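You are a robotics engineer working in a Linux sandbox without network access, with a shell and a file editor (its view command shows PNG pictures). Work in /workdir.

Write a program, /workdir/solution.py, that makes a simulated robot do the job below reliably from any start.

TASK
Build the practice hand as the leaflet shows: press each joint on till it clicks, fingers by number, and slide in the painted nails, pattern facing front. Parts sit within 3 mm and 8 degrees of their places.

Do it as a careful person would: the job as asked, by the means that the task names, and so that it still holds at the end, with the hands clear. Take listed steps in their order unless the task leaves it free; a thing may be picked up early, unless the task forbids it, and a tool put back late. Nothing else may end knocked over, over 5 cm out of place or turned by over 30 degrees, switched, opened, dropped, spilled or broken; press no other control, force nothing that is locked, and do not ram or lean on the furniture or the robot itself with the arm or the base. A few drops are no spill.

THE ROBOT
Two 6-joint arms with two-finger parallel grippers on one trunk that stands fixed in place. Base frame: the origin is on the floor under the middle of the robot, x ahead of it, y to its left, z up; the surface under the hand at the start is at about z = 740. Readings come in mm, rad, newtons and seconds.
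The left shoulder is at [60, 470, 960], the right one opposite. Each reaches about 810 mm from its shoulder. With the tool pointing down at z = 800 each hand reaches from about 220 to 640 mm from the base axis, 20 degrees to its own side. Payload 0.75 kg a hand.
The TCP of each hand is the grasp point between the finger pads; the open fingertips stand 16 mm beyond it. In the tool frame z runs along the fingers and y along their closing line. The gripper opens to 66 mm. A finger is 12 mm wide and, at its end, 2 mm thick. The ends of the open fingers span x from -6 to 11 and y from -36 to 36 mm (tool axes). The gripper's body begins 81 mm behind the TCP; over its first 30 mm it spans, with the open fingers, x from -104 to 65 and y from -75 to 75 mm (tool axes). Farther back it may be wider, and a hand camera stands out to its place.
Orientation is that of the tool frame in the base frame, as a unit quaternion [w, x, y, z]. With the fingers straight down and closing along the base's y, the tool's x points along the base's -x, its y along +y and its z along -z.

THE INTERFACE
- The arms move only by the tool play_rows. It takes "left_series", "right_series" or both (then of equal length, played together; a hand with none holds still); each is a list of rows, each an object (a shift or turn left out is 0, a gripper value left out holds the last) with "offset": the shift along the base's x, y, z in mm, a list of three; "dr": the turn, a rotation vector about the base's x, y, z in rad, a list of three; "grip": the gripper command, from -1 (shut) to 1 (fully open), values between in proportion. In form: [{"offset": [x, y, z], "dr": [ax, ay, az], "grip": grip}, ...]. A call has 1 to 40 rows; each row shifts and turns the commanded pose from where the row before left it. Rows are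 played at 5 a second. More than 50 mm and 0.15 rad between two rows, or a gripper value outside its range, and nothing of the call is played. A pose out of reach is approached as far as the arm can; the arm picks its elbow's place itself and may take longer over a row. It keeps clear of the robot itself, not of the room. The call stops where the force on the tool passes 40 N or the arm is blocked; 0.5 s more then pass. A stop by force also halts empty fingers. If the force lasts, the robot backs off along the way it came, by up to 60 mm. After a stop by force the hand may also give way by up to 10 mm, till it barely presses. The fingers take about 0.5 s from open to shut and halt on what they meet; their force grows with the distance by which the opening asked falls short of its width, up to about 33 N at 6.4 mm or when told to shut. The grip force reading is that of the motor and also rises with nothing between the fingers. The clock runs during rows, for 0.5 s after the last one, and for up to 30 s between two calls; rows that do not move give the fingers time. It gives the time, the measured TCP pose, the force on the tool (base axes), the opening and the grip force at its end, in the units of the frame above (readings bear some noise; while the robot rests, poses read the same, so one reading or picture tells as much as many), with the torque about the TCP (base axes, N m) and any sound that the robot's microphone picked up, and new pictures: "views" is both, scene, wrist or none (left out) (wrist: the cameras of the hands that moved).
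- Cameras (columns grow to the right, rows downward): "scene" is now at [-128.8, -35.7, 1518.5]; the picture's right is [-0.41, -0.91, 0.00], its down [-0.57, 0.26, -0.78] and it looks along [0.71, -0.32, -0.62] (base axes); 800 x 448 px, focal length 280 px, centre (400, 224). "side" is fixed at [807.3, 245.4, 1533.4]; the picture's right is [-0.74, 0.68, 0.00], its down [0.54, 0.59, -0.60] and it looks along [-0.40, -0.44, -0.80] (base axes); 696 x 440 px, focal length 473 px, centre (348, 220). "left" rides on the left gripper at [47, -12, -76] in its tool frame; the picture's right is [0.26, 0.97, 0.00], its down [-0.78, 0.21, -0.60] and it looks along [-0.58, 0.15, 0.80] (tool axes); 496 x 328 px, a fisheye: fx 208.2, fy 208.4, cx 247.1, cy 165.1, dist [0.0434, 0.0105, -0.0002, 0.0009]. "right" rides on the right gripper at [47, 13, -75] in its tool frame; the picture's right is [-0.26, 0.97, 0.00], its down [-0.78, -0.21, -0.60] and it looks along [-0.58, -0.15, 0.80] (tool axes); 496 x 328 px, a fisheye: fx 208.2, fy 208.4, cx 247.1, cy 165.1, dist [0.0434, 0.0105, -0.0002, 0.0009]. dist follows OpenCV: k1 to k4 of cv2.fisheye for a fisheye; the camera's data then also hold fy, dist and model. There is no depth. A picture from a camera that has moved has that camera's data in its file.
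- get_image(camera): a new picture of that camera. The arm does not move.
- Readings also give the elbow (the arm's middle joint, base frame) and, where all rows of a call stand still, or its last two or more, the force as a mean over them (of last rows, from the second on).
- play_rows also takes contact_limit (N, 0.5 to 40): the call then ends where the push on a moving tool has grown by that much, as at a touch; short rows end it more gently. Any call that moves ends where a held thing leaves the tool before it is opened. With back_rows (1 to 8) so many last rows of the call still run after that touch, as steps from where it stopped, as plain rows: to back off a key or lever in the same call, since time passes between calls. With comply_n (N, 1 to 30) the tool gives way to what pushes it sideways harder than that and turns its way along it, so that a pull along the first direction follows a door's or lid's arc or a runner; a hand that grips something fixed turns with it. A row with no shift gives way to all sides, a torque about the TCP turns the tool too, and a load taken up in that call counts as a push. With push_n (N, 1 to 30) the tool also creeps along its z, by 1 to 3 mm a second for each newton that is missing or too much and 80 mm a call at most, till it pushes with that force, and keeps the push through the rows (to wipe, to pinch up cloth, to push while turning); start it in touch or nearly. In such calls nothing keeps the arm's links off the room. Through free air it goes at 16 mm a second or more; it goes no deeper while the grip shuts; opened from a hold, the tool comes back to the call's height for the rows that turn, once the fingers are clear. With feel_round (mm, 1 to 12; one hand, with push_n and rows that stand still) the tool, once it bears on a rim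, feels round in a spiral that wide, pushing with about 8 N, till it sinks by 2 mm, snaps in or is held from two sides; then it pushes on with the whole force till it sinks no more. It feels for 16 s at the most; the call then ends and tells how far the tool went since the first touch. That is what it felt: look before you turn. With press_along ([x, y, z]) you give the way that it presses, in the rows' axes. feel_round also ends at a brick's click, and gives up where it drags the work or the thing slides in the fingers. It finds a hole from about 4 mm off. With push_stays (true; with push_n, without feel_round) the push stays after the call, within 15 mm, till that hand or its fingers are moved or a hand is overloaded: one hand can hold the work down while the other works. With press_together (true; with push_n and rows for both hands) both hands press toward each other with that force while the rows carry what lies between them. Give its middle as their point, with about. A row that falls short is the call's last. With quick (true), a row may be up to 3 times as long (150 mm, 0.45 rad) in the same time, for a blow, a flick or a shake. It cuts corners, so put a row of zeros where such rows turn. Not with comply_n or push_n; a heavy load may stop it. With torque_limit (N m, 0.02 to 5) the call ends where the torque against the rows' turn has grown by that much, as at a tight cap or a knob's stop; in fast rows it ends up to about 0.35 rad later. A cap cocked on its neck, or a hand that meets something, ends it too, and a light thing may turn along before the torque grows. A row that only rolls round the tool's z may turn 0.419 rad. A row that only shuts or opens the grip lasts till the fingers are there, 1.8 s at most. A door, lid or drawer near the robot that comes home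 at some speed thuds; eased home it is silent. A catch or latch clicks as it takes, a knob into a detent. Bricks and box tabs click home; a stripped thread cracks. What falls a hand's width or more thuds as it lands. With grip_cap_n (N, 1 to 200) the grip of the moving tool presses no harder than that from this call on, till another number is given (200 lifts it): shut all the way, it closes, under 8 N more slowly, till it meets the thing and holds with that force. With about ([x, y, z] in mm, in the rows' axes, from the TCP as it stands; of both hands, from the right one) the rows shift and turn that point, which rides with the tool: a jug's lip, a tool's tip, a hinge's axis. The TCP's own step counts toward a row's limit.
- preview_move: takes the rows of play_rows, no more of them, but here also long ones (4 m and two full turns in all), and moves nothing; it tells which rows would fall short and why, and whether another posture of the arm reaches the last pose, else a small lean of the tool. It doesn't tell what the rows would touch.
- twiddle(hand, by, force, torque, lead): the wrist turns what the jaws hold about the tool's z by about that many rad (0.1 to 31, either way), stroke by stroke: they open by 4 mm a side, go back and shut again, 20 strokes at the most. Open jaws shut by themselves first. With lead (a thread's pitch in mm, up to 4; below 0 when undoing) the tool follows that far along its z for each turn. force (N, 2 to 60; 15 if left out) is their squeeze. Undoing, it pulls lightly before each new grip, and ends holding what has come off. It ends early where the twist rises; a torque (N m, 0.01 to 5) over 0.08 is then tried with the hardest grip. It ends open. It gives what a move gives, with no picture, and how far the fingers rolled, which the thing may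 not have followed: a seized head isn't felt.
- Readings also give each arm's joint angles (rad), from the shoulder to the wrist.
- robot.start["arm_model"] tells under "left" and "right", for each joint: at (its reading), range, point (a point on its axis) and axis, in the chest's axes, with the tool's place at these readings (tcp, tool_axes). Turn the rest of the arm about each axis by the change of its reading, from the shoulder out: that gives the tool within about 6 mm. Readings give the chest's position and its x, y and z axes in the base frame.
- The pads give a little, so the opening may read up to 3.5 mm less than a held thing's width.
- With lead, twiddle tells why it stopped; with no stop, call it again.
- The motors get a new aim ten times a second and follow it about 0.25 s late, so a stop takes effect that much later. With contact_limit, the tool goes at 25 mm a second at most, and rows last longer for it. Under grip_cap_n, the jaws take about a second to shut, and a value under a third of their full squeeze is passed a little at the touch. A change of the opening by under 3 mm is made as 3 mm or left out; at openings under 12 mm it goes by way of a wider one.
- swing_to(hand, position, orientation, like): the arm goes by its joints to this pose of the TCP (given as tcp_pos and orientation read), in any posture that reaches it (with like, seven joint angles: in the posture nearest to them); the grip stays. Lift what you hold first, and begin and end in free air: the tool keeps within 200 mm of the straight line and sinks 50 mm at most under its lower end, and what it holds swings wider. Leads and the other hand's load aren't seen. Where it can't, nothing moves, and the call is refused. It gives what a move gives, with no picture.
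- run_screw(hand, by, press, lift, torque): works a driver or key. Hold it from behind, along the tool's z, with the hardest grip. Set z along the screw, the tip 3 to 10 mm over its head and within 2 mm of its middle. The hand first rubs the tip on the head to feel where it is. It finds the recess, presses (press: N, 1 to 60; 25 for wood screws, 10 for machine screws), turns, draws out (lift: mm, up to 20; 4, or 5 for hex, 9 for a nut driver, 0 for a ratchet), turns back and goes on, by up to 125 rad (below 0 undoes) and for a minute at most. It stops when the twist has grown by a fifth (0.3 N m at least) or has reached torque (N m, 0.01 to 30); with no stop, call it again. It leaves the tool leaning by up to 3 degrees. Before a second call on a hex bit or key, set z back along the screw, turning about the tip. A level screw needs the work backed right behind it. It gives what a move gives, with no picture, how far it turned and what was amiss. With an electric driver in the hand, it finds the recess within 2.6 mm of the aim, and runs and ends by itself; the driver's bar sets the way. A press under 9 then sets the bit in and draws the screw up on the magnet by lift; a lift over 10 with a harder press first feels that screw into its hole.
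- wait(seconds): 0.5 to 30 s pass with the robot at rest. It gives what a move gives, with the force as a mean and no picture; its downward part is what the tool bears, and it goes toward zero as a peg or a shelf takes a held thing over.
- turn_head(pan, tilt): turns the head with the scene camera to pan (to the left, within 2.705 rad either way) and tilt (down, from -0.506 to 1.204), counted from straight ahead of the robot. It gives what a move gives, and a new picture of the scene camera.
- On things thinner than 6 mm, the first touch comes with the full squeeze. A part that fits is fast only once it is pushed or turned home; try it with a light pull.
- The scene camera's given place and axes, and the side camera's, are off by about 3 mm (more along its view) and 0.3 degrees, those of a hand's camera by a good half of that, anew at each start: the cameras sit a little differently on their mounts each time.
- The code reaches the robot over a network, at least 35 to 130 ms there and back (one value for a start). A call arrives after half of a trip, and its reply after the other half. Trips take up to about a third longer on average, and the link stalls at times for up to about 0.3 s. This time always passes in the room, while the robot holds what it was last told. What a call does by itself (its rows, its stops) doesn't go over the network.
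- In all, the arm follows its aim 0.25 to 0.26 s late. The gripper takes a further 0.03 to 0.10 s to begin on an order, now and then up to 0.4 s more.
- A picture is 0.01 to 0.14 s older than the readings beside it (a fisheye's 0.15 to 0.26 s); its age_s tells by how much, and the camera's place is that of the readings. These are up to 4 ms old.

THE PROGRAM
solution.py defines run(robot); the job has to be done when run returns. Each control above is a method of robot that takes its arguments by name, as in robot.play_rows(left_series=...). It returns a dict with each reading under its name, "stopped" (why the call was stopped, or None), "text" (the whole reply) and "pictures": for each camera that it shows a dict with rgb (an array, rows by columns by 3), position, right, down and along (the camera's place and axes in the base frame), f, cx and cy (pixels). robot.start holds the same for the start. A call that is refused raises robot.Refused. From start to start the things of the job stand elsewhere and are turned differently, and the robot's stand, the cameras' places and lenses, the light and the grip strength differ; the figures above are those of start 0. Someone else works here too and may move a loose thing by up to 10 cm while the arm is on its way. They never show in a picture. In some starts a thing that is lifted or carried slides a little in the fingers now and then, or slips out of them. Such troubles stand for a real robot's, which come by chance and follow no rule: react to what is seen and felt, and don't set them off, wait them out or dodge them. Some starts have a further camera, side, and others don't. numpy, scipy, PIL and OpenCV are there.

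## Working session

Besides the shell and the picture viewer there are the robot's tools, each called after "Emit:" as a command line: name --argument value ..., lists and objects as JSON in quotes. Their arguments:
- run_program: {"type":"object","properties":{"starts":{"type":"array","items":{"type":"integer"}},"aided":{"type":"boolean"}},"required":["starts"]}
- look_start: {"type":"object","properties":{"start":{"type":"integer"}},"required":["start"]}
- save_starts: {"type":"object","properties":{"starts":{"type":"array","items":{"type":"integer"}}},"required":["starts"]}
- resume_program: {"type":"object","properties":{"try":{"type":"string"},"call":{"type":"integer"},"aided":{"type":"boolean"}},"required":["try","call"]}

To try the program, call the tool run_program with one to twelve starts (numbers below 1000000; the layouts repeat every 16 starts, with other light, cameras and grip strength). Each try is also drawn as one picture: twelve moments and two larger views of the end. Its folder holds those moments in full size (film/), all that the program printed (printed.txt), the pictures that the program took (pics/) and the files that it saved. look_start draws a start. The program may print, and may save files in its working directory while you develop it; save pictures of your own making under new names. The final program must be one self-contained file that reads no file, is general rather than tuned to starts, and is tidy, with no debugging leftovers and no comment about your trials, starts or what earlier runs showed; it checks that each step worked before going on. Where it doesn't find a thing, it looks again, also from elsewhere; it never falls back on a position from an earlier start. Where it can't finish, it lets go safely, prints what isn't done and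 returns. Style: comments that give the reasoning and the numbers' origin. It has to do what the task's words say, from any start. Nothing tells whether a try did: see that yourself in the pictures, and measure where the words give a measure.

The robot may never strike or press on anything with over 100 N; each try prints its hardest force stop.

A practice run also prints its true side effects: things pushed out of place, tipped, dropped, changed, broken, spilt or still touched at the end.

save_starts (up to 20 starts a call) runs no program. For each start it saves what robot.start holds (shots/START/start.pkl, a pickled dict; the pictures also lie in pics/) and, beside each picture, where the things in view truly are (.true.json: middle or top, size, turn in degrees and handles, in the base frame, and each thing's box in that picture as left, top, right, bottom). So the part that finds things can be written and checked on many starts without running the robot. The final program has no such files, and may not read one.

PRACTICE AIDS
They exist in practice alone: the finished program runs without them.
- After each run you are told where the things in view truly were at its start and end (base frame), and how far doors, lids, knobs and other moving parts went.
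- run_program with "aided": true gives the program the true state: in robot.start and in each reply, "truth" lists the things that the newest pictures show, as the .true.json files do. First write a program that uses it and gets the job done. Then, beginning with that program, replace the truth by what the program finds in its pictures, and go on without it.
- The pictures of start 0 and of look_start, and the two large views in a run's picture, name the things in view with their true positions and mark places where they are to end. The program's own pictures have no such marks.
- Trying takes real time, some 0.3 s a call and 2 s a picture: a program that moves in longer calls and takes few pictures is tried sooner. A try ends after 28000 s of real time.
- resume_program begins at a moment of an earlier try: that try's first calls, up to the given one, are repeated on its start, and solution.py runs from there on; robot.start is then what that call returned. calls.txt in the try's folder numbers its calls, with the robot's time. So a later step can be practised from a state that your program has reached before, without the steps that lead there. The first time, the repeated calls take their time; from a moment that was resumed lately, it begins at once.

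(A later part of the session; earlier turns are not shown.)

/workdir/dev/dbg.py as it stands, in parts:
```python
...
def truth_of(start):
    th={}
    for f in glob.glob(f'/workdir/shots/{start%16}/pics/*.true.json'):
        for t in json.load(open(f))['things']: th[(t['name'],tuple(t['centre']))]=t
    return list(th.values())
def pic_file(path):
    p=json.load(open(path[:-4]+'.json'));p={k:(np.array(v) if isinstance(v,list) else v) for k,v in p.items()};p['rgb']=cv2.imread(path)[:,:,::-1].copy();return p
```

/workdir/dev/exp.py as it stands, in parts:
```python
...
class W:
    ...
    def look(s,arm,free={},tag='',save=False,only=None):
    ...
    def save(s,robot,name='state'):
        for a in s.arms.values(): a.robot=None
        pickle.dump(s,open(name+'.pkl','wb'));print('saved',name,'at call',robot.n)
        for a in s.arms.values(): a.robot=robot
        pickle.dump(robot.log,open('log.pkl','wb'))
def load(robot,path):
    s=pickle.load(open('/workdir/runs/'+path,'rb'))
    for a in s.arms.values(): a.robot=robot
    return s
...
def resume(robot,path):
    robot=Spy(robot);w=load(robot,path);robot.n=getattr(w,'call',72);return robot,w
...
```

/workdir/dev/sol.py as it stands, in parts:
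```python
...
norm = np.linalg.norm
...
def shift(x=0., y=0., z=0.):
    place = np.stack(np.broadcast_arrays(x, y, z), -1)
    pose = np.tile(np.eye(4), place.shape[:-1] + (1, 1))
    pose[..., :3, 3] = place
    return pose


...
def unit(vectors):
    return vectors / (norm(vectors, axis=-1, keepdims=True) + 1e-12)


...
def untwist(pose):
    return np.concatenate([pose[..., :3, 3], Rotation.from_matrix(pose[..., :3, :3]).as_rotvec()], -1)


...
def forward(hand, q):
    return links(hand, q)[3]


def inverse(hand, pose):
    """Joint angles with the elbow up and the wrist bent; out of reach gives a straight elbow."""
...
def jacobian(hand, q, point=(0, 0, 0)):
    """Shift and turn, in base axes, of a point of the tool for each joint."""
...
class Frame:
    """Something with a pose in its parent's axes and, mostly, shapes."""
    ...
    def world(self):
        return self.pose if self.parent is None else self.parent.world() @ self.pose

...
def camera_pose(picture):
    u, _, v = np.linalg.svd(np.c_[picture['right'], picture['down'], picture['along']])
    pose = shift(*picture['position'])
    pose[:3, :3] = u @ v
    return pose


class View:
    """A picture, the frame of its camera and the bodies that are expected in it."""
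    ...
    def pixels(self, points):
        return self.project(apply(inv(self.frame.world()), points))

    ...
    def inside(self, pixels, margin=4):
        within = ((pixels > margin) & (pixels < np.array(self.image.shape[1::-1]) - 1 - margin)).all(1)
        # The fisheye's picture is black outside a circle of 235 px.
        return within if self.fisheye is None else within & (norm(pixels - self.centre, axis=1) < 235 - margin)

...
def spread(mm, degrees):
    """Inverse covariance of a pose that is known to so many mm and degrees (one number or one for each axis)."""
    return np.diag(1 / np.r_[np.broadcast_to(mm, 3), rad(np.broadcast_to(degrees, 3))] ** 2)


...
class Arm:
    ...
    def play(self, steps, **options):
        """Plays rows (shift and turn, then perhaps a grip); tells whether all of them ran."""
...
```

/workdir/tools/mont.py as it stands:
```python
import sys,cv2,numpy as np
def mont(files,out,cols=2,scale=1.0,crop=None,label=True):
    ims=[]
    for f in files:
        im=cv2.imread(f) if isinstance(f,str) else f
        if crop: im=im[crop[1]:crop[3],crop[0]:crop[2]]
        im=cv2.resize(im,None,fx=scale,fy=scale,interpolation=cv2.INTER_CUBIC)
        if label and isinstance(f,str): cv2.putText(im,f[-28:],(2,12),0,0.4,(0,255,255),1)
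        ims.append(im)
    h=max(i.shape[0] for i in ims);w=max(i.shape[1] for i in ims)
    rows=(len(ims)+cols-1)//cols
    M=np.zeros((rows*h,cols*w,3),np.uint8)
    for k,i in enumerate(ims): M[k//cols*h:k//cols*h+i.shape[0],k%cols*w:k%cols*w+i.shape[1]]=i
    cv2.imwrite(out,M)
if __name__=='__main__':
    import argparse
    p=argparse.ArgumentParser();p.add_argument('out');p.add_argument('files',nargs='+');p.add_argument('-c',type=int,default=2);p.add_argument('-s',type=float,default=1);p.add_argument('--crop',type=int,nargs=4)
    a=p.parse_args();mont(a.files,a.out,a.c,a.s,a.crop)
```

Emit:
run_program --starts '[4,9]' --aided true

```text
start 4: the program ran to its end; ended at 271 s after 185 calls; force stops 0; side effects: none; picture: runs/014_start4/film.png
truly, at the start (base frame, mm): wrist cuff middle [499.0, 63.0, 759.0], turned 16.0 degrees; painted nail middle [605.0, -238.0, 769.0], turned -90.0 degrees; painted nail middle [605.0, -318.0, 769.0], turned -90.0 degrees; painted nail middle [605.0, -198.0, 769.0], turned -90.0 degrees; painted nail middle [605.0, -158.0, 769.0], turned -90.0 degrees; painted nail middle [605.0, -278.0, 769.0], turned -90.0 degrees; practice palm middle [588.0, 138.0, 795.0], turned -90.0 degrees; practice thumb middle [377.0, -273.0, 748.0], turned -173.0 degrees; practice fingertip middle [538.0, -158.0, 766.0], turned -90.0 degrees; practice finger middle [475.0, -158.0, 774.0], turned -90.0 degrees; practice fingertip middle [573.0, -209.0, 757.0], turned -146.0 degrees; practice finger middle [457.0, -321.0, 756.0], turned -19.0 degrees; practice fingertip middle [538.0, -238.0, 766.0], turned -90.0 degrees; practice finger middle [475.0, -198.0, 776.0], turned -90.0 degrees; practice fingertip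 middle [678.0, -248.0, 749.0], turned 14.0 degrees; practice finger middle [475.0, -238.0, 770.0], turned -90.0 degrees
truly, at the end (base frame, mm): wrist cuff middle [499.0, 63.0, 759.0], turned 16.0 degrees; painted nail middle [605.0, -238.0, 769.0], turned -90.0 degrees; painted nail middle [605.0, -318.0, 769.0], turned -90.0 degrees; painted nail middle [605.0, -198.0, 769.0], turned -90.0 degrees; painted nail middle [605.0, -158.0, 769.0], turned -90.0 degrees; painted nail middle [605.0, -278.0, 769.0], turned -90.0 degrees; practice palm middle [588.0, 138.0, 795.0], turned -90.0 degrees; practice thumb middle [377.0, -273.0, 748.0], turned -173.0 degrees; practice fingertip middle [538.0, -158.0, 766.0], turned -90.0 degrees; practice finger middle [475.0, -158.0, 774.0], turned -90.0 degrees; practice fingertip middle [573.0, -209.0, 757.0], turned -146.0 degrees; practice finger middle [457.0, -321.0, 756.0], turned -19.0 degrees; practice fingertip middle [538.0, -238.0, 766.0], turned -90.0 degrees; practice finger middle [475.0, -198.0, 776.0], turned -90.0 degrees; practice fingertip middle [678.0, -248.0, 749.0], turned 14.0 degrees; practice finger middle [475.0, -238.0, 770.0], turned -90.0 degrees

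start 9: the program ran to its end; ended at 289 s after 185 calls; force stops 0; side effects: none; picture: runs/014_start9/film.png
truly, at the start (base frame, mm): wrist cuff middle [488.0, 122.0, 759.0], turned -90.0 degrees; painted nail middle [605.0, -238.0, 769.0], turned -90.0 degrees; painted nail middle [605.0, -318.0, 769.0], turned -90.0 degrees; painted nail middle [605.0, -198.0, 769.0], turned -90.0 degrees; painted nail middle [605.0, -158.0, 769.0], turned -90.0 degrees; painted nail middle [605.0, -278.0, 769.0], turned -90.0 degrees; practice palm middle [588.0, 138.0, 795.0], turned -90.0 degrees; practice thumb middle [407.0, -312.0, 748.0], turned 5.0 degrees; practice fingertip middle [583.0, 41.0, 757.0], turned 43.0 degrees; practice finger middle [475.0, -158.0, 774.0], turned -90.0 degrees; practice fingertip middle [559.0, -176.0, 757.0], turned -170.0 degrees; practice finger middle [475.0, -318.0, 779.0], turned -90.0 degrees; practice fingertip middle [538.0, -238.0, 766.0], turned -90.0 degrees; practice finger middle [475.0, -198.0, 776.0], turned -90.0 degrees; practice fingertip middle [504.0, -388.0, 749.0], turned 74.0 degrees; practice finger middle [475.0, -238.0, 770.0], turned -90.0 degrees
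truly, at the end (base frame, mm): wrist cuff middle [488.0, 122.0, 759.0], turned -90.0 degrees; painted nail middle [605.0, -238.0, 769.0], turned -90.0 degrees; painted nail middle [605.0, -318.0, 769.0], turned -90.0 degrees; painted nail middle [605.0, -198.0, 769.0], turned -90.0 degrees; painted nail middle [605.0, -158.0, 769.0], turned -90.0 degrees; painted nail middle [605.0, -278.0, 769.0], turned -90.0 degrees; practice palm middle [588.0, 138.0, 795.0], turned -90.0 degrees; practice thumb middle [407.0, -312.0, 748.0], turned 5.0 degrees; practice fingertip middle [583.0, 41.0, 757.0], turned 43.0 degrees; practice finger middle [475.0, -158.0, 774.0], turned -90.0 degrees; practice fingertip middle [559.0, -176.0, 757.0], turned -170.0 degrees; practice finger middle [475.0, -318.0, 779.0], turned -90.0 degrees; practice fingertip middle [538.0, -238.0, 766.0], turned -90.0 degrees; practice finger middle [475.0, -198.0, 776.0], turned -90.0 degrees; practice fingertip middle [504.0, -388.0, 749.0], turned 74.0 degrees; practice finger middle [475.0, -238.0, 770.0], turned -90.0 degrees
```

```bash
cd /workdir && cat > dev/t13.py <<'E'
from dbg import *
def readpose(r,h='right'):
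    w,x,y,z=r[h+'_orientation'];M=shift(*r[h+'_tcp_pos']);M[:3,:3]=Rotation.from_quat([x,y,z,w]).as_matrix();return M
def series(path,seg):
    L=pickle.load(open(path,'rb'));L=L[2+92*seg:2+92*seg+91]
    r=L[0][3];q0=np.delete(r['right_joint angles'],2);c=forward('right',q0);out=[]
    for a,b in zip(L[1::2],L[2::2]):
        s=np.sum([x['offset'] for x in a[2]['right_series']],0);c=shift(*s)@c
        q=np.delete(b[3]['right_joint angles'],2);J=jacobian('right',q);F=np.r_[b[3]['right_mean force'],np.array(b[3]['right_wrist_torque'])*1000]
        out.append((inverse('right',c),q,np.delete(a[3]['right_joint angles'],2),J.T@F/1000,np.array(b[3]['right_tcp_pos'])-a[3]['right_tcp_pos'],s,np.array(b[3]['right_tcp_pos'])))
    return [np.array(x) for x in zip(*out)]
if __name__=='__main__':
  for st in(4,9):
    for seg in(0,1):
        c,q,qa,tau,creep,s,p=series(f'/workdir/runs/014_start{st}/log.pkl',seg)
        lag=1000*(c-q)
        print(st,seg,q.mean(0),'creep',np.abs(creep).mean(0),np.abs(creep).max(0))
        for j in range(6):
            k=np.polyfit(lag[:,j],tau[:,j],1);print('  j',j+1,'lag range',np.percentile(lag[:,j],[0,10,90,100]),'tau',np.percentile(tau[:,j],[0,10,90,100]),'K %.0f res %.2f'%(1000*k[0],np.std(tau[:,j]-np.polyval(k,lag[:,j]))))
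  c,q,qa,tau,creep,s,p=series(f'/workdir/runs/014_start4/log.pkl',0)
  for k in range(1,30): print(np.round(1000*(c[k]-c[k-1])),np.round(1000*(q[k]-q[k-1])),np.round(1000*(c[k]-q[k])),tau[k])
E
cd dev && python t13.py
```

```text
4 0 [ 0.89  0.81  0.92 -0.53  1.07  1.05] creep [0.1  0.11 0.18] [0.3 0.3 0.5]
  j 1 lag range [-12.25 -10.35   1.88   3.79] tau [-1.   -0.86  1.06  1.16] K -39 res 0.69
  j 2 lag range [-32.77 -27.6    3.96   6.59] tau [-0.98 -0.2   0.91  1.36] K 18 res 0.49
  j 3 lag range [-13.59 -12.15  12.1   17.17] tau [-2.08 -2.    2.07  2.25] K -145 res 1.17
  j 4 lag range [ 1.45  4.84 10.46 11.31] tau [-0.2  -0.14  0.21  0.24] K 42 res 0.09
  j 5 lag range [ 2.03  4.91 11.15 12.03] tau [-2.07 -1.88  1.77  1.97] K 127 res 1.47
  j 6 lag range [-21.63 -20.6   -7.66  -3.51] tau [-0.08 -0.05  0.05  0.08] K -6 res 0.02
4 1 [ 0.44  0.1   2.03  0.06  0.82 -0.1 ] creep [0.15 0.08 0.15] [0.5 0.2 0.3]
  j 1 lag range [-2.06 -0.37 14.16 16.85] tau [-0.31 -0.23  0.3   0.35] K -33 res 0.08
  j 2 lag range [-1.16  0.19 19.77 21.08] tau [-0.74 -0.3   0.67  0.87] K -18 res 0.35
  j 3 lag range [-17.92 -15.87  -1.14   1.62] tau [-1.56 -1.37  1.37  1.56] K -168 res 0.26
  j 4 lag range [-7.88 -6.8  -0.05  2.4 ] tau [-0.17 -0.13  0.12  0.17] K 27 res 0.08
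  j 5 lag range [-5.64 -2.29  2.31  3.48] tau [-1.   -0.87  0.72  0.86] K 89 res 0.55
  j 6 lag range [-2.37  4.42 22.4  25.08] tau [-0.07 -0.06  0.04  0.09] K -4 res 0.03
9 0 [ 0.88  0.81  0.94 -0.53  1.06  1.05] creep [0.1  0.11 0.2 ] [0.3 0.4 1.1]
  j 1 lag range [-4.99 -3.05  6.42  6.86] tau [-0.98 -0.84  0.96  1.05] K -28 res 0.69
  j 2 lag range [-37.43 -30.05  -2.57   3.28] tau [-1.29 -0.46  0.99  1.73] K 17 res 0.59
  j 3 lag range [-17.28  -9.83  10.52  20.63] tau [-2.04 -1.98  2.08  2.22] K -152 res 1.08
  j 4 lag range [-1.34  1.6   6.71  9.87] tau [-0.19 -0.12  0.2   0.28] K 39 res 0.10
  j 5 lag range [ 3.32  5.96 13.09 14.8 ] tau [-1.96 -1.8   1.72  1.9 ] K 247 res 1.25
  j 6 lag range [-19.28 -14.2   -1.33   3.66] tau [-0.08 -0.04  0.06  0.09] K -5 res 0.03
9 1 [ 0.45  0.1   2.04  0.05  0.82 -0.1 ] creep [0.19 0.09 0.15] [0.4 0.2 0.4]
  j 1 lag range [-2.35  0.17 12.18 13.67] tau [-0.22 -0.18  0.21  0.27] K -27 res 0.08
  j 2 lag range [ 0.53  5.15 23.17 24.52] tau [-0.76 -0.32  0.65  0.73] K -13 res 0.35
  j 3 lag range [-25.76 -23.23  -5.1    0.57] tau [-1.49 -1.39  1.45  1.55] K -135 res 0.45
  j 4 lag range [-6.22 -5.11 -0.14  0.57] tau [-0.13 -0.11  0.1   0.13] K 33 res 0.06
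  j 5 lag range [-2.05  0.24  6.29  8.26] tau [-0.99 -0.87  0.74  0.87] K 66 res 0.57
  j 6 lag range [-2.49 -0.17 15.43 17.62] tau [-0.1  -0.06  0.06  0.08] K -6 res 0.02
[ -7.  34. -47.   5.   8. -14.] [  0.  31. -40.   4.   7.  -8.] [ -3.  -2.  -1.   7.   3. -15.] [-0.81  0.74  2.05  0.11  1.85  0.  ]
[ -2.  11. -30.   5.  16. -12.] [  0.  10. -32.   5.  12. -13.] [ -5.  -1.   1.   7.   7. -15.] [-0.93  0.92  2.25  0.11  1.97  0.05]
[-11. -29.  59.  -3. -32.   5.] [ -7.   0.  46.   0. -30.   0.] [-10. -30.  14.   3.   5. -10.] [ 1.16 -0.2  -2.05  0.   -2.07 -0.02]
[ 10. -10.  17.  -5.  -2.  13.] [ 0. -7. 14. -3. -2.  7.] [ -0. -33.  17.   1.   5.  -4.] [ 0.67 -0.1  -2.04 -0.11 -2.03 -0.02]
[  5. -24.  45.  -7. -15.  16.] [  2. -26.  49.  -9. -15.  18.] [  3. -31.  13.   4.   5.  -5.] [ 0.6  -0.18 -2.02 -0.17 -1.88 -0.05]
[ 15.  26. -75.   7.  51. -12.] [ 17.  -1. -63.   3.  48.   0.] [  1.  -4.   1.   8.   7. -18.] [-0.99  0.93  2.14  0.12  1.78  0.04]
[ 16. -61. 131. -22. -53.  55.] [ 18. -37. 122. -19. -52.  43.] [ -0. -28.  10.   4.   6.  -6.] [ 0.63 -0.09 -2.04 -0.19 -1.88 -0.05]
[ -8.   5. -36.  10.  23. -25.] [  0.  -2. -23.   5.  21. -12.] [ -8. -21.  -3.  10.   8. -18.] [-0.04  1.36  1.14  0.24  0.43  0.08]
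[  6.  29. -55.   4.  25.  -8.] [  0.   9. -56.   4.  26. -10.] [ -2.  -1.  -1.  10.   7. -17.] [-0.95  0.58  2.02  0.12  1.78  0.04]
[-13.   1.  29.  -3. -33.   4.] [ -6.   3.  14.   0. -29.   0.] [ -9.  -3.  14.   7.   3. -12.] [ 0.21 -0.98 -0.84 -0.12 -0.32  0.04]
[ -6.  -9.  22.  -1. -14.   1.] [ -5.   0.  21.   0. -16.   0.] [-10. -12.  15.   5.   5. -11.] [ 0.65 -0.89 -1.27 -0.04 -0.83 -0.01]
[-10. -30.  57.  -4. -29.   6.] [-12. -14.  61.  -4. -30.   1.] [ -8. -28.  11.   5.   6.  -6.] [ 1.1  -0.06 -1.96 -0.   -1.81  0.01]
[-2. -2. -4.  3.  5. -6.] [ 0. -5.  2.  0.  0.  0.] [-11. -25.   5.   7.  11. -13.] [ 1.08  0.3  -1.57  0.01 -1.7  -0.02]
[ -3.  25. -33.   3.   6.  -7.] [ -4.   0. -24.   2.   9.  -3.] [ -9.  -1.  -4.   8.   8. -17.] [-0.54  0.81  2.06  0.21  1.53  0.  ]
[ 15.  21. -12.  -7.  -0.  20.] [ 4. 18. -7. -5.  0. 12.] [ 2.  2. -9.  6.  8. -9.] [-1.    0.53  1.94  0.08  1.66 -0.05]
[ -7.  10. -11.   3.  -3.  -8.] [ 0.  8. -9.  0. -4.  0.] [ -5.   5. -11.   9.   9. -16.] [-0.66  0.65  1.99  0.2   1.66  0.02]
[-0. -4.  2.  1.  2. -1.] [ 0.  2. -2.  0.  0.  0.] [ -5.  -2.  -7.   9.  10. -17.] [-0.26  0.22  0.84  0.09  0.69  0.03]
[ 14. -24.  48. -11. -14.  28.] [  7.   0.  32.  -7. -10.  18.] [  1. -26.   9.   5.   6.  -8.] [ 0.75 -0.13 -1.86 -0.16 -1.68 -0.08]
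[-16. -16.  15.   5.  -8. -16.] [ -5. -14.  17.   0.  -9.  -4.] [ -9. -27.   8.  10.   7. -19.] [ 1.04  0.04 -1.94 -0.02 -1.82  0.07]
[ -8.  17. -27.   5.   5. -14.] [ -7.  -2. -10.   5.   2. -12.] [-10.  -8.  -9.  10.  10. -21.] [-0.03  0.89  1.02  0.21  0.53  0.04]
[  5.  17. -34.   3.  18.  -5.] [  0.   2. -30.   4.  16.  -5.] [ -6.   6. -13.  10.  12. -22.] [-0.57  0.64  2.05  0.23  1.65  0.05]
[  4. -12.  17.  -3.  -3.   7.] [0. 2. 0. 0. 1. 0.] [ -2.  -7.   4.   7.   8. -15.] [-0.14 -0.18  0.16  0.01  0.2   0.  ]
[-3. -8. 16. -1. -8.  1.] [ 0. -2. 17.  0. -8.  0.] [ -5. -13.   2.   6.   8. -14.] [ 0.62 -0.44 -1.63 -0.1  -1.32  0.02]
[  0.   9. -19.   3.   9.  -6.] [ 0.  0. -8.  0.  7.  0.] [ -5.  -5.  -9.   9.  10. -20.] [-0.52  0.94  1.71  0.23  1.17  0.07]
[  0.   8. -32.   6.  21. -13.] [  0.   0. -33.   7.  21. -14.] [ -5.   3.  -8.   8.  10. -19.] [-0.66  0.69  2.08  0.2   1.68  0.01]
[-1. -1.  5. -1. -4.  1.] [ 0.  2. -2.  0.  0. -2.] [ -6.   0.  -1.   8.   6. -16.] [-0.64  0.49  1.79  0.15  1.55  0.04]
[ 13. -33.  59. -11. -17.  28.] [  5.  -7.  54.  -9. -18.  21.] [  2. -26.   5.   6.   8.  -9.] [ 0.78 -0.2  -2.08 -0.2  -1.86 -0.07]
[ 17. -14.  43. -13. -16.  33.] [ 17. -18.  45. -14. -17.  33.] [  2. -22.   2.   6.   9.  -9.] [ 0.49 -0.02 -1.68 -0.09 -1.53 -0.  ]
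[  1.  16. -69.  14.  45. -29.] [  2.  -1. -54.  10.  45. -17.] [  1.  -5. -12.  11.   9. -21.] [-0.48  0.98  1.55  0.19  0.99  0.01]
```

```bash
cd /workdir && cat > dev/t14.py <<'E'
from dbg import *
from t13 import readpose
def series(path,seg):
    L=pickle.load(open(path,'rb'));L=L[2+92*seg:2+92*seg+91]
    r=L[0][3];c=readpose(r);out=[]
    for a,b in zip(L[1::2],L[2::2]):
        s=np.sum([x['offset'] for x in a[2]['right_series']],0);c=shift(*s)@c
        q=np.delete(b[3]['right_joint angles'],2);F=np.r_[b[3]['right_mean force'],np.array(b[3]['right_wrist_torque'])]
        out.append((inverse('right',c),q,inverse('right',readpose(b[3])),F,s,np.array(b[3]['right_tcp_pos'])))
    return [np.array(x) for x in zip(*out)]
if __name__=='__main__':
  for seg in (0,1):
    c,q,qp,F,s,p=series(f'/workdir/runs/014_start4/log.pkl',seg)
    print('q-qp',1000*(q-qp).mean(0),1000*(q-qp).std(0))
    print(np.sort(np.round(1000*np.abs(np.diff(q,axis=0)).ravel()))[::3][:70])
    A=np.c_[1000*(c-qp),np.ones(len(c)),p-p.mean(0)];k=np.linalg.lstsq(A,F,rcond=None)[0];print(k[:6]*[1,1,1,100,100,100],(F-A@k).std(0))
    for k in range(1,22): print(s[k],p[k]-p[k-1],np.round(1000*(c[k]-c[k-1])),np.round(1000*(qp[k]-qp[k-1])),np.round(1000*(c[k]-qp[k])))
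E
cd dev && python t14.py
```

```text
q-qp [ 0.14 -0.3  -0.75  0.77  1.24 -1.35] [0.55 1.25 2.18 1.34 2.06 1.48]
[ 0.  0.  0.  0.  0.  0.  0.  0.  0.  0.  0.  0.  0.  0.  0.  0.  0.  0.  0.  0.  0.  0.  0.  0.  0.  1.  1.  2.  2.  2.  2.  2.  2.  2.  2.  2.  3.  3.  3.  4.  4.  4.  4.  5.  5.  5.  5.  6.  6.  7.  7.  7.  7.  8.
  8.  9.  9.  9. 10. 10. 12. 12. 12. 13. 14. 14. 15. 17. 17. 18.]
[[-0.02 -0.09 -0.01  0.2  -0.13  0.23]
 [-0.13 -0.14  0.1  -0.02  0.15  0.05]
 [ 0.4   0.51  0.14 -0.01  0.3   0.  ]
 [-0.08 -0.18 -0.   -0.71  0.69  0.04]
 [ 0.58  0.69  0.11  0.31  0.16  0.27]
 [ 0.03 -0.03  0.02 -0.67  0.88  0.48]] [1.28 1.49 0.34 0.03 0.03 0.03]
[ 6.55  1.93 -4.96] [ 3.5  4.6 -5. ] [ -7.  34. -47.   5.   8. -14.] [ -0.  31. -42.   5.   6. -12.] [ -3.  -3.   2.   2.   2. -10.]
[2.32 0.79 2.93] [1.9 2.5 3.3] [ -2.  11. -30.   5.  16. -12.] [ -0.   9. -26.   3.   8.  -7.] [ -5.  -1.  -1.   3.  10. -16.]
[ 1.46 -8.21 -1.46] [  0.2  -5.5 -15.1] [-11. -29.  59.  -3. -32.   5.] [ -8.   1.  44.   1. -28.  -3.] [ -9. -31.  14.  -1.   6.  -8.]
[-5.2   2.13  0.37] [-1.3 -2.  -0.7] [ 10. -10.  17.  -5.  -2.  13.] [ 1. -7. 16. -6. -2.  8.] [ -0. -33.  15.   1.   6.  -2.]
[-5.1  -1.83  0.15] [-4.1 -3.4  1. ] [  5. -24.  45.  -7. -15.  16.] [  2. -29.  53.  -8. -21.  20.] [  3. -28.   7.   2.  12.  -6.]
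[-2.9  10.01  8.13] [-3.9  9.8 21.2] [ 15.  26. -75.   7.  51. -12.] [ 17.  -1. -65.   4.  52.  -3.] [  1.  -2.  -3.   5.  10. -15.]
[-15.09  -4.24  -5.33] [-15.1  -3.4 -17.3] [ 16. -61. 131. -23. -53.  55.] [ 17. -36. 121. -20. -50.  45.] [  1. -27.   8.   3.   8.  -5.]
[ 4.65 -0.92  7.85] [0.9 1.  7.3] [ -8.   5. -36.  10.  23. -25.] [ -0.  -0. -24.   7.  20. -12.] [ -7. -21.  -4.   5.  11. -17.]
[1.12 6.62 0.  ] [ 4.3  4.4 13.5] [  6.  29. -55.   4.  25.  -8.] [  0.   9. -56.   2.  27.  -9.] [ -1.  -0.  -3.   7.   9. -17.]
[ 5.01 -5.27 -9.18] [ 2.7  0.6 -5.5] [-13.   1.  29.  -3. -33.   4.] [ -5.   3.  15.  -1. -30.  -0.] [ -9.  -2.  12.   5.   6. -12.]
[ 1.27 -3.73 -1.31] [ 0.9 -3.3 -7.1] [ -6.  -9.  22.  -1. -14.   1.] [ -5.   1.  19.  -0. -13.  -1.] [-10. -13.  14.   3.   6. -10.]
[ 0.21 -8.52 -0.75] [ -0.2  -9.9 -11.9] [-10. -30.  57.  -5. -29.   6.] [-11. -14.  62.  -4. -31.   2.] [ -9. -28.  10.   2.   8.  -6.]
[ 0.88 -0.86  2.6 ] [ 0.  -0.3  2.7] [-2. -2. -4.  3.  5. -6.] [-0. -5.  1.  0.  1.  1.] [-11. -26.   4.   5.  11. -12.]
[ 4.08  2.67 -3.7 ] [4.  1.2 8.6] [ -3.  25. -33.   3.   6.  -7.] [ -3.  -0. -24.   2.   8.  -4.] [-10.  -1.  -4.   6.   9. -16.]
[-4.52  7.75 -8.07] [-0.5  1.9 -7.8] [ 15.  21. -12.  -7.  -0.  20.] [  4.  19. -10.  -3.   3.  10.] [ 2.  2. -6.  2.  7. -6.]
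[ 4.28 -1.3  -2.48] [ 1.1  1.6 -2.5] [ -7.  10. -11.   2.  -3.  -8.] [ 0.  8. -5. -1. -7.  3.] [ -5.   5. -13.   6.  10. -16.]
[-0.37 -0.49  1.66] [0.1 0.1 0.1] [-0. -4.  2.  1.  2. -1.] [-0.  1. -1.  0.  1. -1.] [ -5.  -0.  -9.   6.  11. -17.]
[-9.21  0.82 -1.01] [ -5.4  -1.1 -10.3] [ 14. -24.  48. -11. -14.  28.] [  7.   1.  31.  -8. -10.  18.] [  2. -25.   9.   3.   7.  -8.]
[ 4.99 -7.57  3.99] [ 0.6 -3.   2.4] [-16. -16.  15.   5.  -8. -16.] [ -5. -13.  17.   2.  -8.  -7.] [ -9. -27.   7.   6.   8. -16.]
[ 5.6  -0.28 -1.27] [ 4.  -0.9  4. ] [ -8.  17. -27.   5.   5. -14.] [ -6.   1. -13.   3.   3.  -9.] [-11. -11.  -6.   8.   9. -21.]
[0.32 4.57 0.91] [2.3 1.9 8.7] [  5.  17. -34.   3.  18.  -5.] [ -1.  -3. -21.   4.   9.  -4.] [ -5.   8. -19.   8.  18. -22.]
q-qp [ 0.25 -0.34 -0.41 -0.2   1.87 -0.69] [0.7  0.62 0.88 1.27 0.96 1.56]
[ 0.  0.  0.  0.  0.  0.  0.  0.  0.  0.  0.  0.  0.  0.  0.  0.  0.  0.  0.  0.  0.  0.  0.  0.  0.  0.  0.  0.  0.  0.  0.  0.  1.  1.  1.  1.  2.  2.  2.  2.  2.  2.  2.  2.  2.  2.  2.  2.  2.  3.  3.  4.  4.  4.
  4.  4.  5.  5.  6.  7.  7.  7.  7.  8.  9.  9. 10. 10. 11. 12.]
[[ 0.03 -0.1  -0.03  0.28 -0.33  0.72]
 [-0.16 -0.07  0.16 -0.17  0.33  0.06]
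 [ 0.34  0.17  0.14 -0.36  0.56  0.04]
 [-0.01 -0.06  0.02 -0.54  0.25  0.59]
 [ 0.17  0.08  0.04  0.1  -0.35  0.26]
 [ 0.03  0.    0.03 -0.08  0.41  0.08]] [0.36 0.26 0.2  0.02 0.03 0.02]
[ 0.24 -5.03  0.95] [-1.6 -1.6  1.1] [-14.  -7.   6.   3.   2. -16.] [-2. -8.  6.  1.  2. -5.] [-2.  1. -2.  1.  5. -1.]
[ 7.39 17.04  0.54] [ 5.6 12.   3.6] [ 35.  40. -56.  -9.  14.  41.] [ 25.  21. -42.  -8.  15.  33.] [  8.  19. -15.   0.   3.   7.]
[-2.14 -3.5  -1.56] [0.8 0.2 0. ] [-6. -7. 16.  2. -8. -8.] [-1.  0.  0.  2. -5. -2.] [ 3. 12.  0.  0. -0.  2.]
[ 0.64 -1.43 -7.56] [ 0.4  0.  -5.1] [ -5.  13.  11.   2. -25.  -7.] [  0.   6.  13.  -1. -27.  -0.] [-2. 19. -1.  4.  2. -4.]
[ 7.24 -6.36 -8.38] [ 6.2 -6.2 -8.8] [-25.  26.  -3.   7. -22. -31.] [-25.  25.   0.  11. -23. -33.] [-2. 21. -5. -0.  3. -2.]
[4.06 1.8  3.75] [ 0.5  0.  -0.1] [ -0.   5. -23.  -1.  17.   1.] [  0.   7. -11.  -4.  15.   2.] [ -3.  19. -17.   2.   5.  -3.]
[-3.62  3.68  3.49] [-1.8 -0.1  0. ] [ 14. -11.   2.  -4.   9.  16.] [ 1.  1. -3.  2. 14.  5.] [ 10.   7. -12.  -3.   0.   9.]
[-4.44 -1.2  -4.92] [-0.7 -0.1 -2.5] [  2.  -4.  25.   0. -21.   1.] [  1.  -1.  13.  -1. -19.  -1.] [11.  5.  0. -2. -1. 12.]
[ 0.47 -3.08  7.43] [-3.2 -1.1  3.8] [ -9. -16.  -7.   1.  24.  -8.] [  0. -13.   1.   1.  19.  -2.] [ 2.  1. -8. -2.  3.  6.]
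[-11.17  -0.31  -5.8 ] [-8.2 -2.2 -3.9] [ 13. -18.  48.  -2. -30.  13.] [  4. -18.  41.   2. -27.  -1.] [12.  1. -2. -6. -0. 20.]
[6.91 0.27 4.31] [2.3 1.1 4.6] [ -8.  10. -31.   1.  21.  -8.] [  1.  -0. -18.  -4.  21.   4.] [  3.  12. -14.  -2.   0.   8.]
[ 8.05  7.61 -3.22] [ 9.8  5.4 -0.4] [  9.  36. -37.  -2.   1.  11.] [  2.  28. -36.  -0.  -1.   4.] [ 11.  19. -15.  -4.   2.  15.]
[ 0.22 -5.06  1.75] [-0.2 -0.5  0. ] [-13.  -9.   6.   3.   4. -15.] [-2. -0. -0.  1.  2. -7.] [-1. 10. -9. -2.  3.  7.]
[ 1.47 -2.56  0.96] [ 0.9 -2.3  0. ] [-8. -1. -2.  2.  4. -9.] [ -7.   1.  -1.   2.   3. -11.] [ -2.   9. -11.  -3.   4.   8.]
[ 2.32 -5.65 -0.75] [ 2.6 -5.7  0.3] [-17.   1.   2.   4.  -2. -20.] [-18.  -1.  -0.   4.   2. -18.] [-1. 10. -8. -3.  1.  6.]
[-2.47 -0.81  0.7 ] [-0.2 -0.3 -0.1] [ 1. -9.  9. -0. -1.  1.] [-1. -1.  1.  0. -1. -1.] [-0.  2. -0. -3.  0.  8.]
[-3.31 -1.52  1.63] [-3.3 -1.6  0.6] [ -0. -13.  12.  -0.   1.  -0.] [ -1. -11.  12.   1.   1.  -1.] [ 0. -1. -0. -4.  1.  9.]
[0.3  1.04 0.57] [-0.5 -0.4  0.2] [ 2.  1. -4. -1.  2.  3.] [ 0. -1.  0. -3.  3.  2.] [ 2.  1. -4. -2.  1. 10.]
[-3.56 -0.84 -4.43] [-2.  -0.8 -3.2] [  2.  -2.  20.   1. -18.   1.] [  0.  -0.  13.   1. -13.  -1.] [ 4. -1.  3. -2. -5. 11.]
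[-4.58 -1.51  3.17] [-4.  -2.   3.1] [  2. -20.  14.  -1.   5.   2.] [ -1. -21.  16.   2.   0.  -3.] [ 7.  0.  1. -5.  0. 16.]
[ 2.74  0.25 -7.13] [ 2.5  0.9 -1.1] [ -3.  21.   0.   2. -21.  -5.] [ -0.   2.   4.   0. -22.   1.] [ 4. 20. -4. -3.  2. 10.]
```

```bash
cd /workdir && cat > solution.py <<'E'
import sys; sys.path.insert(0,'/workdir/dev')
from exp import *
D=np.array([1,1,1,57.3,57.3,57.3])
def run(robot):
    robot,w=resume(robot,'013_start4/state.pkl');R,L=w.R,w.L
    T=w.T[0];F=w.F[2]
    rel=lambda:untwist(inv(F.world()@shift(z=FINGER_LENGTH[2]))@T.world())*D
    t=R.reply['time_s']
    R.play(np.zeros((40,6)),push_n=20,press_along=[0,0,-1],feel_round=4)
    print(rel(),R.force,R.reply['time_s']-t);print(R.reply['text'][-900:])
    w.look(R,{T:spread(2,5),F:spread(.3,(2,2,4))},'h',True);print(rel())
    w.save(robot)
E
```

```text
(no output)
```

Emit:
resume_program --try "013_start4" --call 108

```text
start 4: the program ran to its end; ended at 162 s after 2 calls; force stops 0; side effects: ph tip is still touched; picture: runs/015_start4/film.png
truly, at the start (base frame, mm): wrist cuff middle [499.0, 63.0, 759.0], turned 16.0 degrees; painted nail middle [605.0, -238.0, 769.0], turned -90.0 degrees; painted nail middle [605.0, -318.0, 769.0], turned -90.0 degrees; painted nail middle [605.0, -198.0, 769.0], turned -90.0 degrees; painted nail middle [605.0, -158.0, 769.0], turned -90.0 degrees; painted nail middle [605.0, -278.0, 769.0], turned -90.0 degrees; practice palm middle [588.0, 138.0, 795.0], turned -90.0 degrees; practice thumb middle [377.0, -273.0, 748.0], turned -173.0 degrees; practice fingertip middle [538.0, -158.0, 766.0], turned -90.0 degrees; practice finger middle [475.0, -158.0, 774.0], turned -90.0 degrees; practice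 fingertip middle [573.0, -209.0, 757.0], turned -146.0 degrees; practice finger middle [457.0, -321.0, 756.0], turned -19.0 degrees; practice fingertip middle [538.0, -238.0, 766.0], turned -90.0 degrees; practice finger middle [475.0, -198.0, 776.0], turned -90.0 degrees; practice fingertip middle [678.0, -248.0, 749.0], turned 14.0 degrees; practice finger middle [475.0, -238.0, 770.0], turned -90.0 degrees
truly, at the end (base frame, mm): wrist cuff middle [499.0, 63.0, 759.0], turned 16.0 degrees; painted nail middle [605.0, -318.0, 769.0], turned -90.0 degrees; painted nail middle [605.0, -198.0, 769.0], turned -90.0 degrees; painted nail middle [605.0, -278.0, 769.0], turned -90.0 degrees; practice palm middle [588.0, 138.0, 795.0], turned -90.0 degrees; practice thumb middle [377.0, -273.0, 748.0], turned -173.0 degrees; practice fingertip middle [486.0, -154.0, 812.0], turned -87.0 degrees; practice finger middle [480.0, -156.0, 776.0], turned -87.0 degrees; practice fingertip middle [573.0, -209.0, 757.0], turned -146.0 degrees; practice finger middle [457.0, -321.0, 756.0], turned -19.0 degrees; practice fingertip middle [538.0, -238.0, 766.0], turned -90.0 degrees; practice finger middle [475.0, -198.0, 776.0], turned -90.0 degrees; practice fingertip middle [678.0, -248.0, 749.0], turned 14.0 degrees; practice finger middle [475.0, -238.0, 770.0], turned -90.0 degrees; practice fingertip middle [511.0, -362.0, 750.0], turned 59.0 degrees; practice stand middle [543.0, -48.0, 778.0], turned -90.0 degrees
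   [109] TEXT ['the right tool went since the first touch: [6.1, 3.9, -7.3]', 'stopped in row 13 (right hand): it sank and bears again, or is held from two sides; the commanded pose is now the measured one']
[-3.98  9.93  2.42  3.03  1.93  2.31] [-0.5  0.1  2.8] 2.9000000000000057
idth: 66.0
left_finger_force: 0.1
left_joint angles: [0.517, -0.286, 0.0, 2.051, -0.099, 1.344, 0.183]
left_elbow: [36.0, 483.9, 1265.2]
right_tcp_pos: [483.5, -157.7, 811.9]
right_orientation: [0.319, -0.006, 0.947, 0.044]
right_wrist_force: [-0.5, 0.1, 2.8]
right_mean force: [-2.89, -3.0, 8.34]
right_wrist_torque: [-0.08, 0.07, -0.04]
right_gripper_width: 17.6
right_finger_force: 33.4
right_joint angles: [0.771, 0.562, 0.0, 1.791, -1.028, 0.431, 1.637]
right_elbow: [210.9, -322.9, 1182.0]
right joints allow a turn about the tool's z of: [1.396, -4.712]
the right tool went since the first touch: [6.1, 3.9, -7.3]
chest position: [-0.1, 0.0, 959.9]
chest axes: [[1.0, 0.0, 0.0001], [0.0, 1.0, 0.0], [-0.0001, 0.0, 1.0]]
head pan, tilt: [0.124, 1.063]
stops so far: 1
stopped in row 13 (right hand): it sank and bears again, or is held from two sides; the commanded pose is now the measured one
h right share 0.65 n 526 dmm [-0.01 -0.19  0.15] ddeg [-0.02  0.13 -0.02] sd [0.1  0.13 0.12] 0.04s
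[-0.35 11.03  3.21 -0.07  3.64  2.1 ]
saved state at call 110
```

```bash
cd /workdir && ls runs/015_start4 && python - <<'E'
import sys;sys.path.insert(0,'dev')
from dbg import *
f=sorted(glob.glob('runs/015_start4/pics/*right.png'))[-1]
im=cv2.imread(f)[::-1,::-1];cv2.imwrite('v/a.png',cv2.resize(im[90:320,130:380],None,fx=3,fy=3,interpolation=cv2.INTER_CUBIC))
E
```

```text
calls.txt
film
film.png
log.pkl
ov08_h.png
pics
printed.txt
solution.py
state.pkl
```

View /workdir/v/a.png

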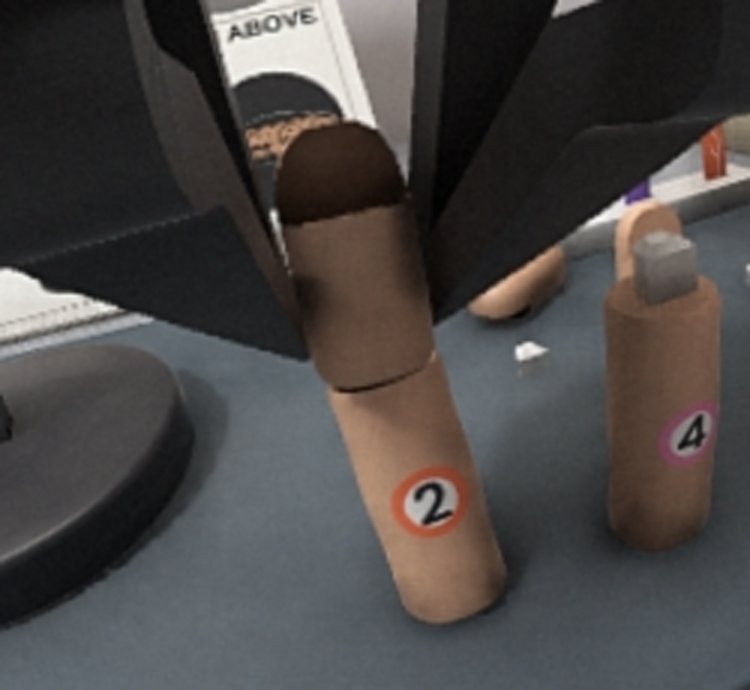

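```bash
cd /workdir && cat > dev/t15.py <<'E'
from t14 import *
from scipy.optimize import least_squares
for st in (4,9):
  for seg in (0,1):
    c,q,qp,F,s,p=series(f'/workdir/runs/014_start{st}/log.pkl',seg)
    def sim(band,fb=1,gain=1):
        band=band/1000;sl=band/2;E=[]
        for k in range(1,len(c)):
            J=jacobian('right',qp[k-1]);ask=(c[k]-c[k-1])*gain;tk=np.clip(ask,-sl,band-sl);mv=qp[k]-qp[k-1]
            E.append(J[:3]@(ask-tk-mv))
            sl=np.clip(sl+ask-(fb*mv+(1-fb)*(ask-tk)),0,band)
        return np.array(E)[2:]
    for fb in (0,.5,1):
        r=least_squares(lambda b:np.r_[sim(b,fb).ravel(),0.05*(b-[12,28,18,5,5,14])],[12,28,18,5,5,14.],diff_step=.05)
        E=sim(r.x,fb);small=norm(s[3:],axis=1)<6
        print(st,seg,fb,r.x,'rms',E.std(0),'small',E[small].std(0),'fixed',sim(np.array([12,30 if seg==0 else 21,18,5,5,14.]),fb).std(0))
E
cd dev && python t15.py
```

```text
4 0 0 [11.57 29.01 12.93  4.93  2.2  14.  ] rms [0.46 0.57 0.95] small [0.41 0.44 0.71] fixed [0.54 0.62 1.49]
4 0 0.5 [11.84 30.12 14.31  4.76  3.04 14.  ] rms [0.48 0.54 0.95] small [0.4  0.43 0.9 ] fixed [0.52 0.51 1.24]
4 0 1 [11.76 33.2  15.66  3.39  4.57 14.  ] rms [0.58 0.62 1.45] small [0.47 0.52 1.15] fixed [0.6  0.57 1.6 ]
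4 1 0 [12.36 18.54 13.96  2.95  2.06 14.  ] rms [0.37 0.33 0.47] small [0.4  0.3  0.49] fixed [0.6  0.51 0.75]
4 1 0.5 [13.12 19.17 14.54  4.19  2.93 14.  ] rms [0.39 0.31 0.47] small [0.39 0.31 0.47] fixed [0.55 0.46 0.64]
4 1 1 [13.94 20.54 15.05  6.7   3.91 14.  ] rms [0.47 0.35 0.52] small [0.42 0.34 0.43] fixed [0.55 0.5  0.58]
9 0 0 [ 7.81 29.76 17.57  4.45  4.38 14.  ] rms [0.7  0.57 1.58] small [0.63 0.66 1.59] fixed [1.16 1.04 1.58]
9 0 0.5 [ 8.28 29.74 18.53  6.12  5.77 14.  ] rms [0.61 0.5  1.36] small [0.57 0.59 1.31] fixed [0.98 0.9  1.36]
9 0 1 [ 8.65 33.72 24.24  5.39  8.66 14.  ] rms [0.76 0.74 1.59] small [0.81 0.7  1.52] fixed [0.97 0.92 1.75]
9 1 0 [ 9.45 16.54 13.5   6.01  4.22 14.  ] rms [0.59 0.41 0.69] small [0.43 0.34 0.33] fixed [0.92 0.57 1.07]
9 1 0.5 [10.32 17.76 14.69  7.32  5.42 14.  ] rms [0.57 0.41 0.56] small [0.46 0.36 0.29] fixed [0.81 0.48 0.79]
9 1 1 [10.91 19.03 17.05  5.97  7.58 14.  ] rms [0.71 0.51 0.53] small [0.6  0.5  0.39] fixed [0.78 0.53 0.64]
```

```bash
cd /workdir && ls runs/004_start4/pics | head -40 | tr '\n' ' '; python - <<'E'
import sys;sys.path.insert(0,'dev')
from dbg import *
fs=sorted(glob.glob('runs/005_start4/pics/*right.png'))+sorted(glob.glob('runs/004_start4/pics/*right.png'))
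print(len(fs))
# pictures that look at lying finger 3 (457,-321) or thumb end-on, close
T=[t for t in truth_of(4) if t['tilt']>80]
out=[]
for f in fs+sorted(glob.glob('runs/01*_start4/pics/*right.png')):
    p=pic_file(f);v=View(p,Frame(camera_pose(p)),[])
    for t in T:
        c=np.array(t['centre']);d=c-p['position'];u=v.pixels(c[None])
        a=np.radians(t['yaw']);ax=np.array([-np.sin(a),np.cos(a),0])
        if v.inside(u,30)[0] and norm(d)<190: out.append((abs(unit(d)@ax)*100/norm(d),f,u[0],t['name'],norm(d)))
out.sort(key=lambda o:-o[0]);ims=[]
for o in out[:12]:
    im=cv2.imread(o[1]);u=o[2].astype(int);im=np.pad(im,((60,60),(60,60),(0,0)))[u[1]+10:u[1]+110,u[0]+10:u[0]+110][::-1,::-1]
    ims.append(cv2.resize((255*(im/255)**.7).astype(np.uint8),None,fx=3,fy=3,interpolation=cv2.INTER_CUBIC));print(o[1:])
mont(ims,'v/a.png',4)
E
```

```text
000_left.json 000_left.png 000_right.json 000_right.png 000_scene.json 000_scene.png 000_side.json 000_side.png 002_right.json 002_right.png 004_right.json 004_right.png 005_right.json 005_right.png 007_right.json 007_right.png 008_right.json 008_right.png 010_right.json 010_right.png 011_right.json 011_right.png 015_right.json 015_right.png 018_right.json 018_right.png 020_right.json 020_right.png 022_right.json 022_right.png 023_right.json 023_right.png 024_right.json 024_right.png 026_right.json 026_right.png 027_right.json 027_right.png 030_right.json 030_right.png 71
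('runs/004_start4/pics/015_right.png', array([239.49,  77.67]), 'practice thumb', np.float64(109.97836150807122))
('runs/004_start4/pics/011_right.png', array([230.69,  88.39]), 'practice thumb', np.float64(112.23809513707903))
('runs/013_start4/pics/113_right.png', array([186.1 , 176.31]), 'practice fingertip', np.float64(139.21221210799))
('runs/013_start4/pics/111_right.png', array([184.39, 176.5 ]), 'practice fingertip', np.float64(139.39002833775453))
('runs/013_start4/pics/121_right.png', array([181.3 , 146.66]), 'practice fingertip', np.float64(147.4522634617726))
('runs/013_start4/pics/097_right.png', array([182.75, 129.34]), 'practice fingertip', np.float64(157.06909307690037))
('runs/005_start4/pics/068_right.png', array([110.04,  85.09]), 'practice thumb', np.float64(163.9208955563628))
('runs/004_start4/pics/015_right.png', array([368.21, 113.44]), 'practice finger', np.float64(158.67211475240381))
('runs/004_start4/pics/026_right.png', array([215.56,  64.2 ]), 'practice fingertip', np.float64(125.93593609450798))
('runs/004_start4/pics/022_right.png', array([125.51,  88.39]), 'practice finger', np.float64(170.7742369328582))
('runs/004_start4/pics/024_right.png', array([193.92, 133.42]), 'practice fingertip', np.float64(168.83805850577647))
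('runs/004_start4/pics/030_right.png', array([241.99, 113.6 ]), 'practice fingertip', np.float64(114.94372536158728))
```

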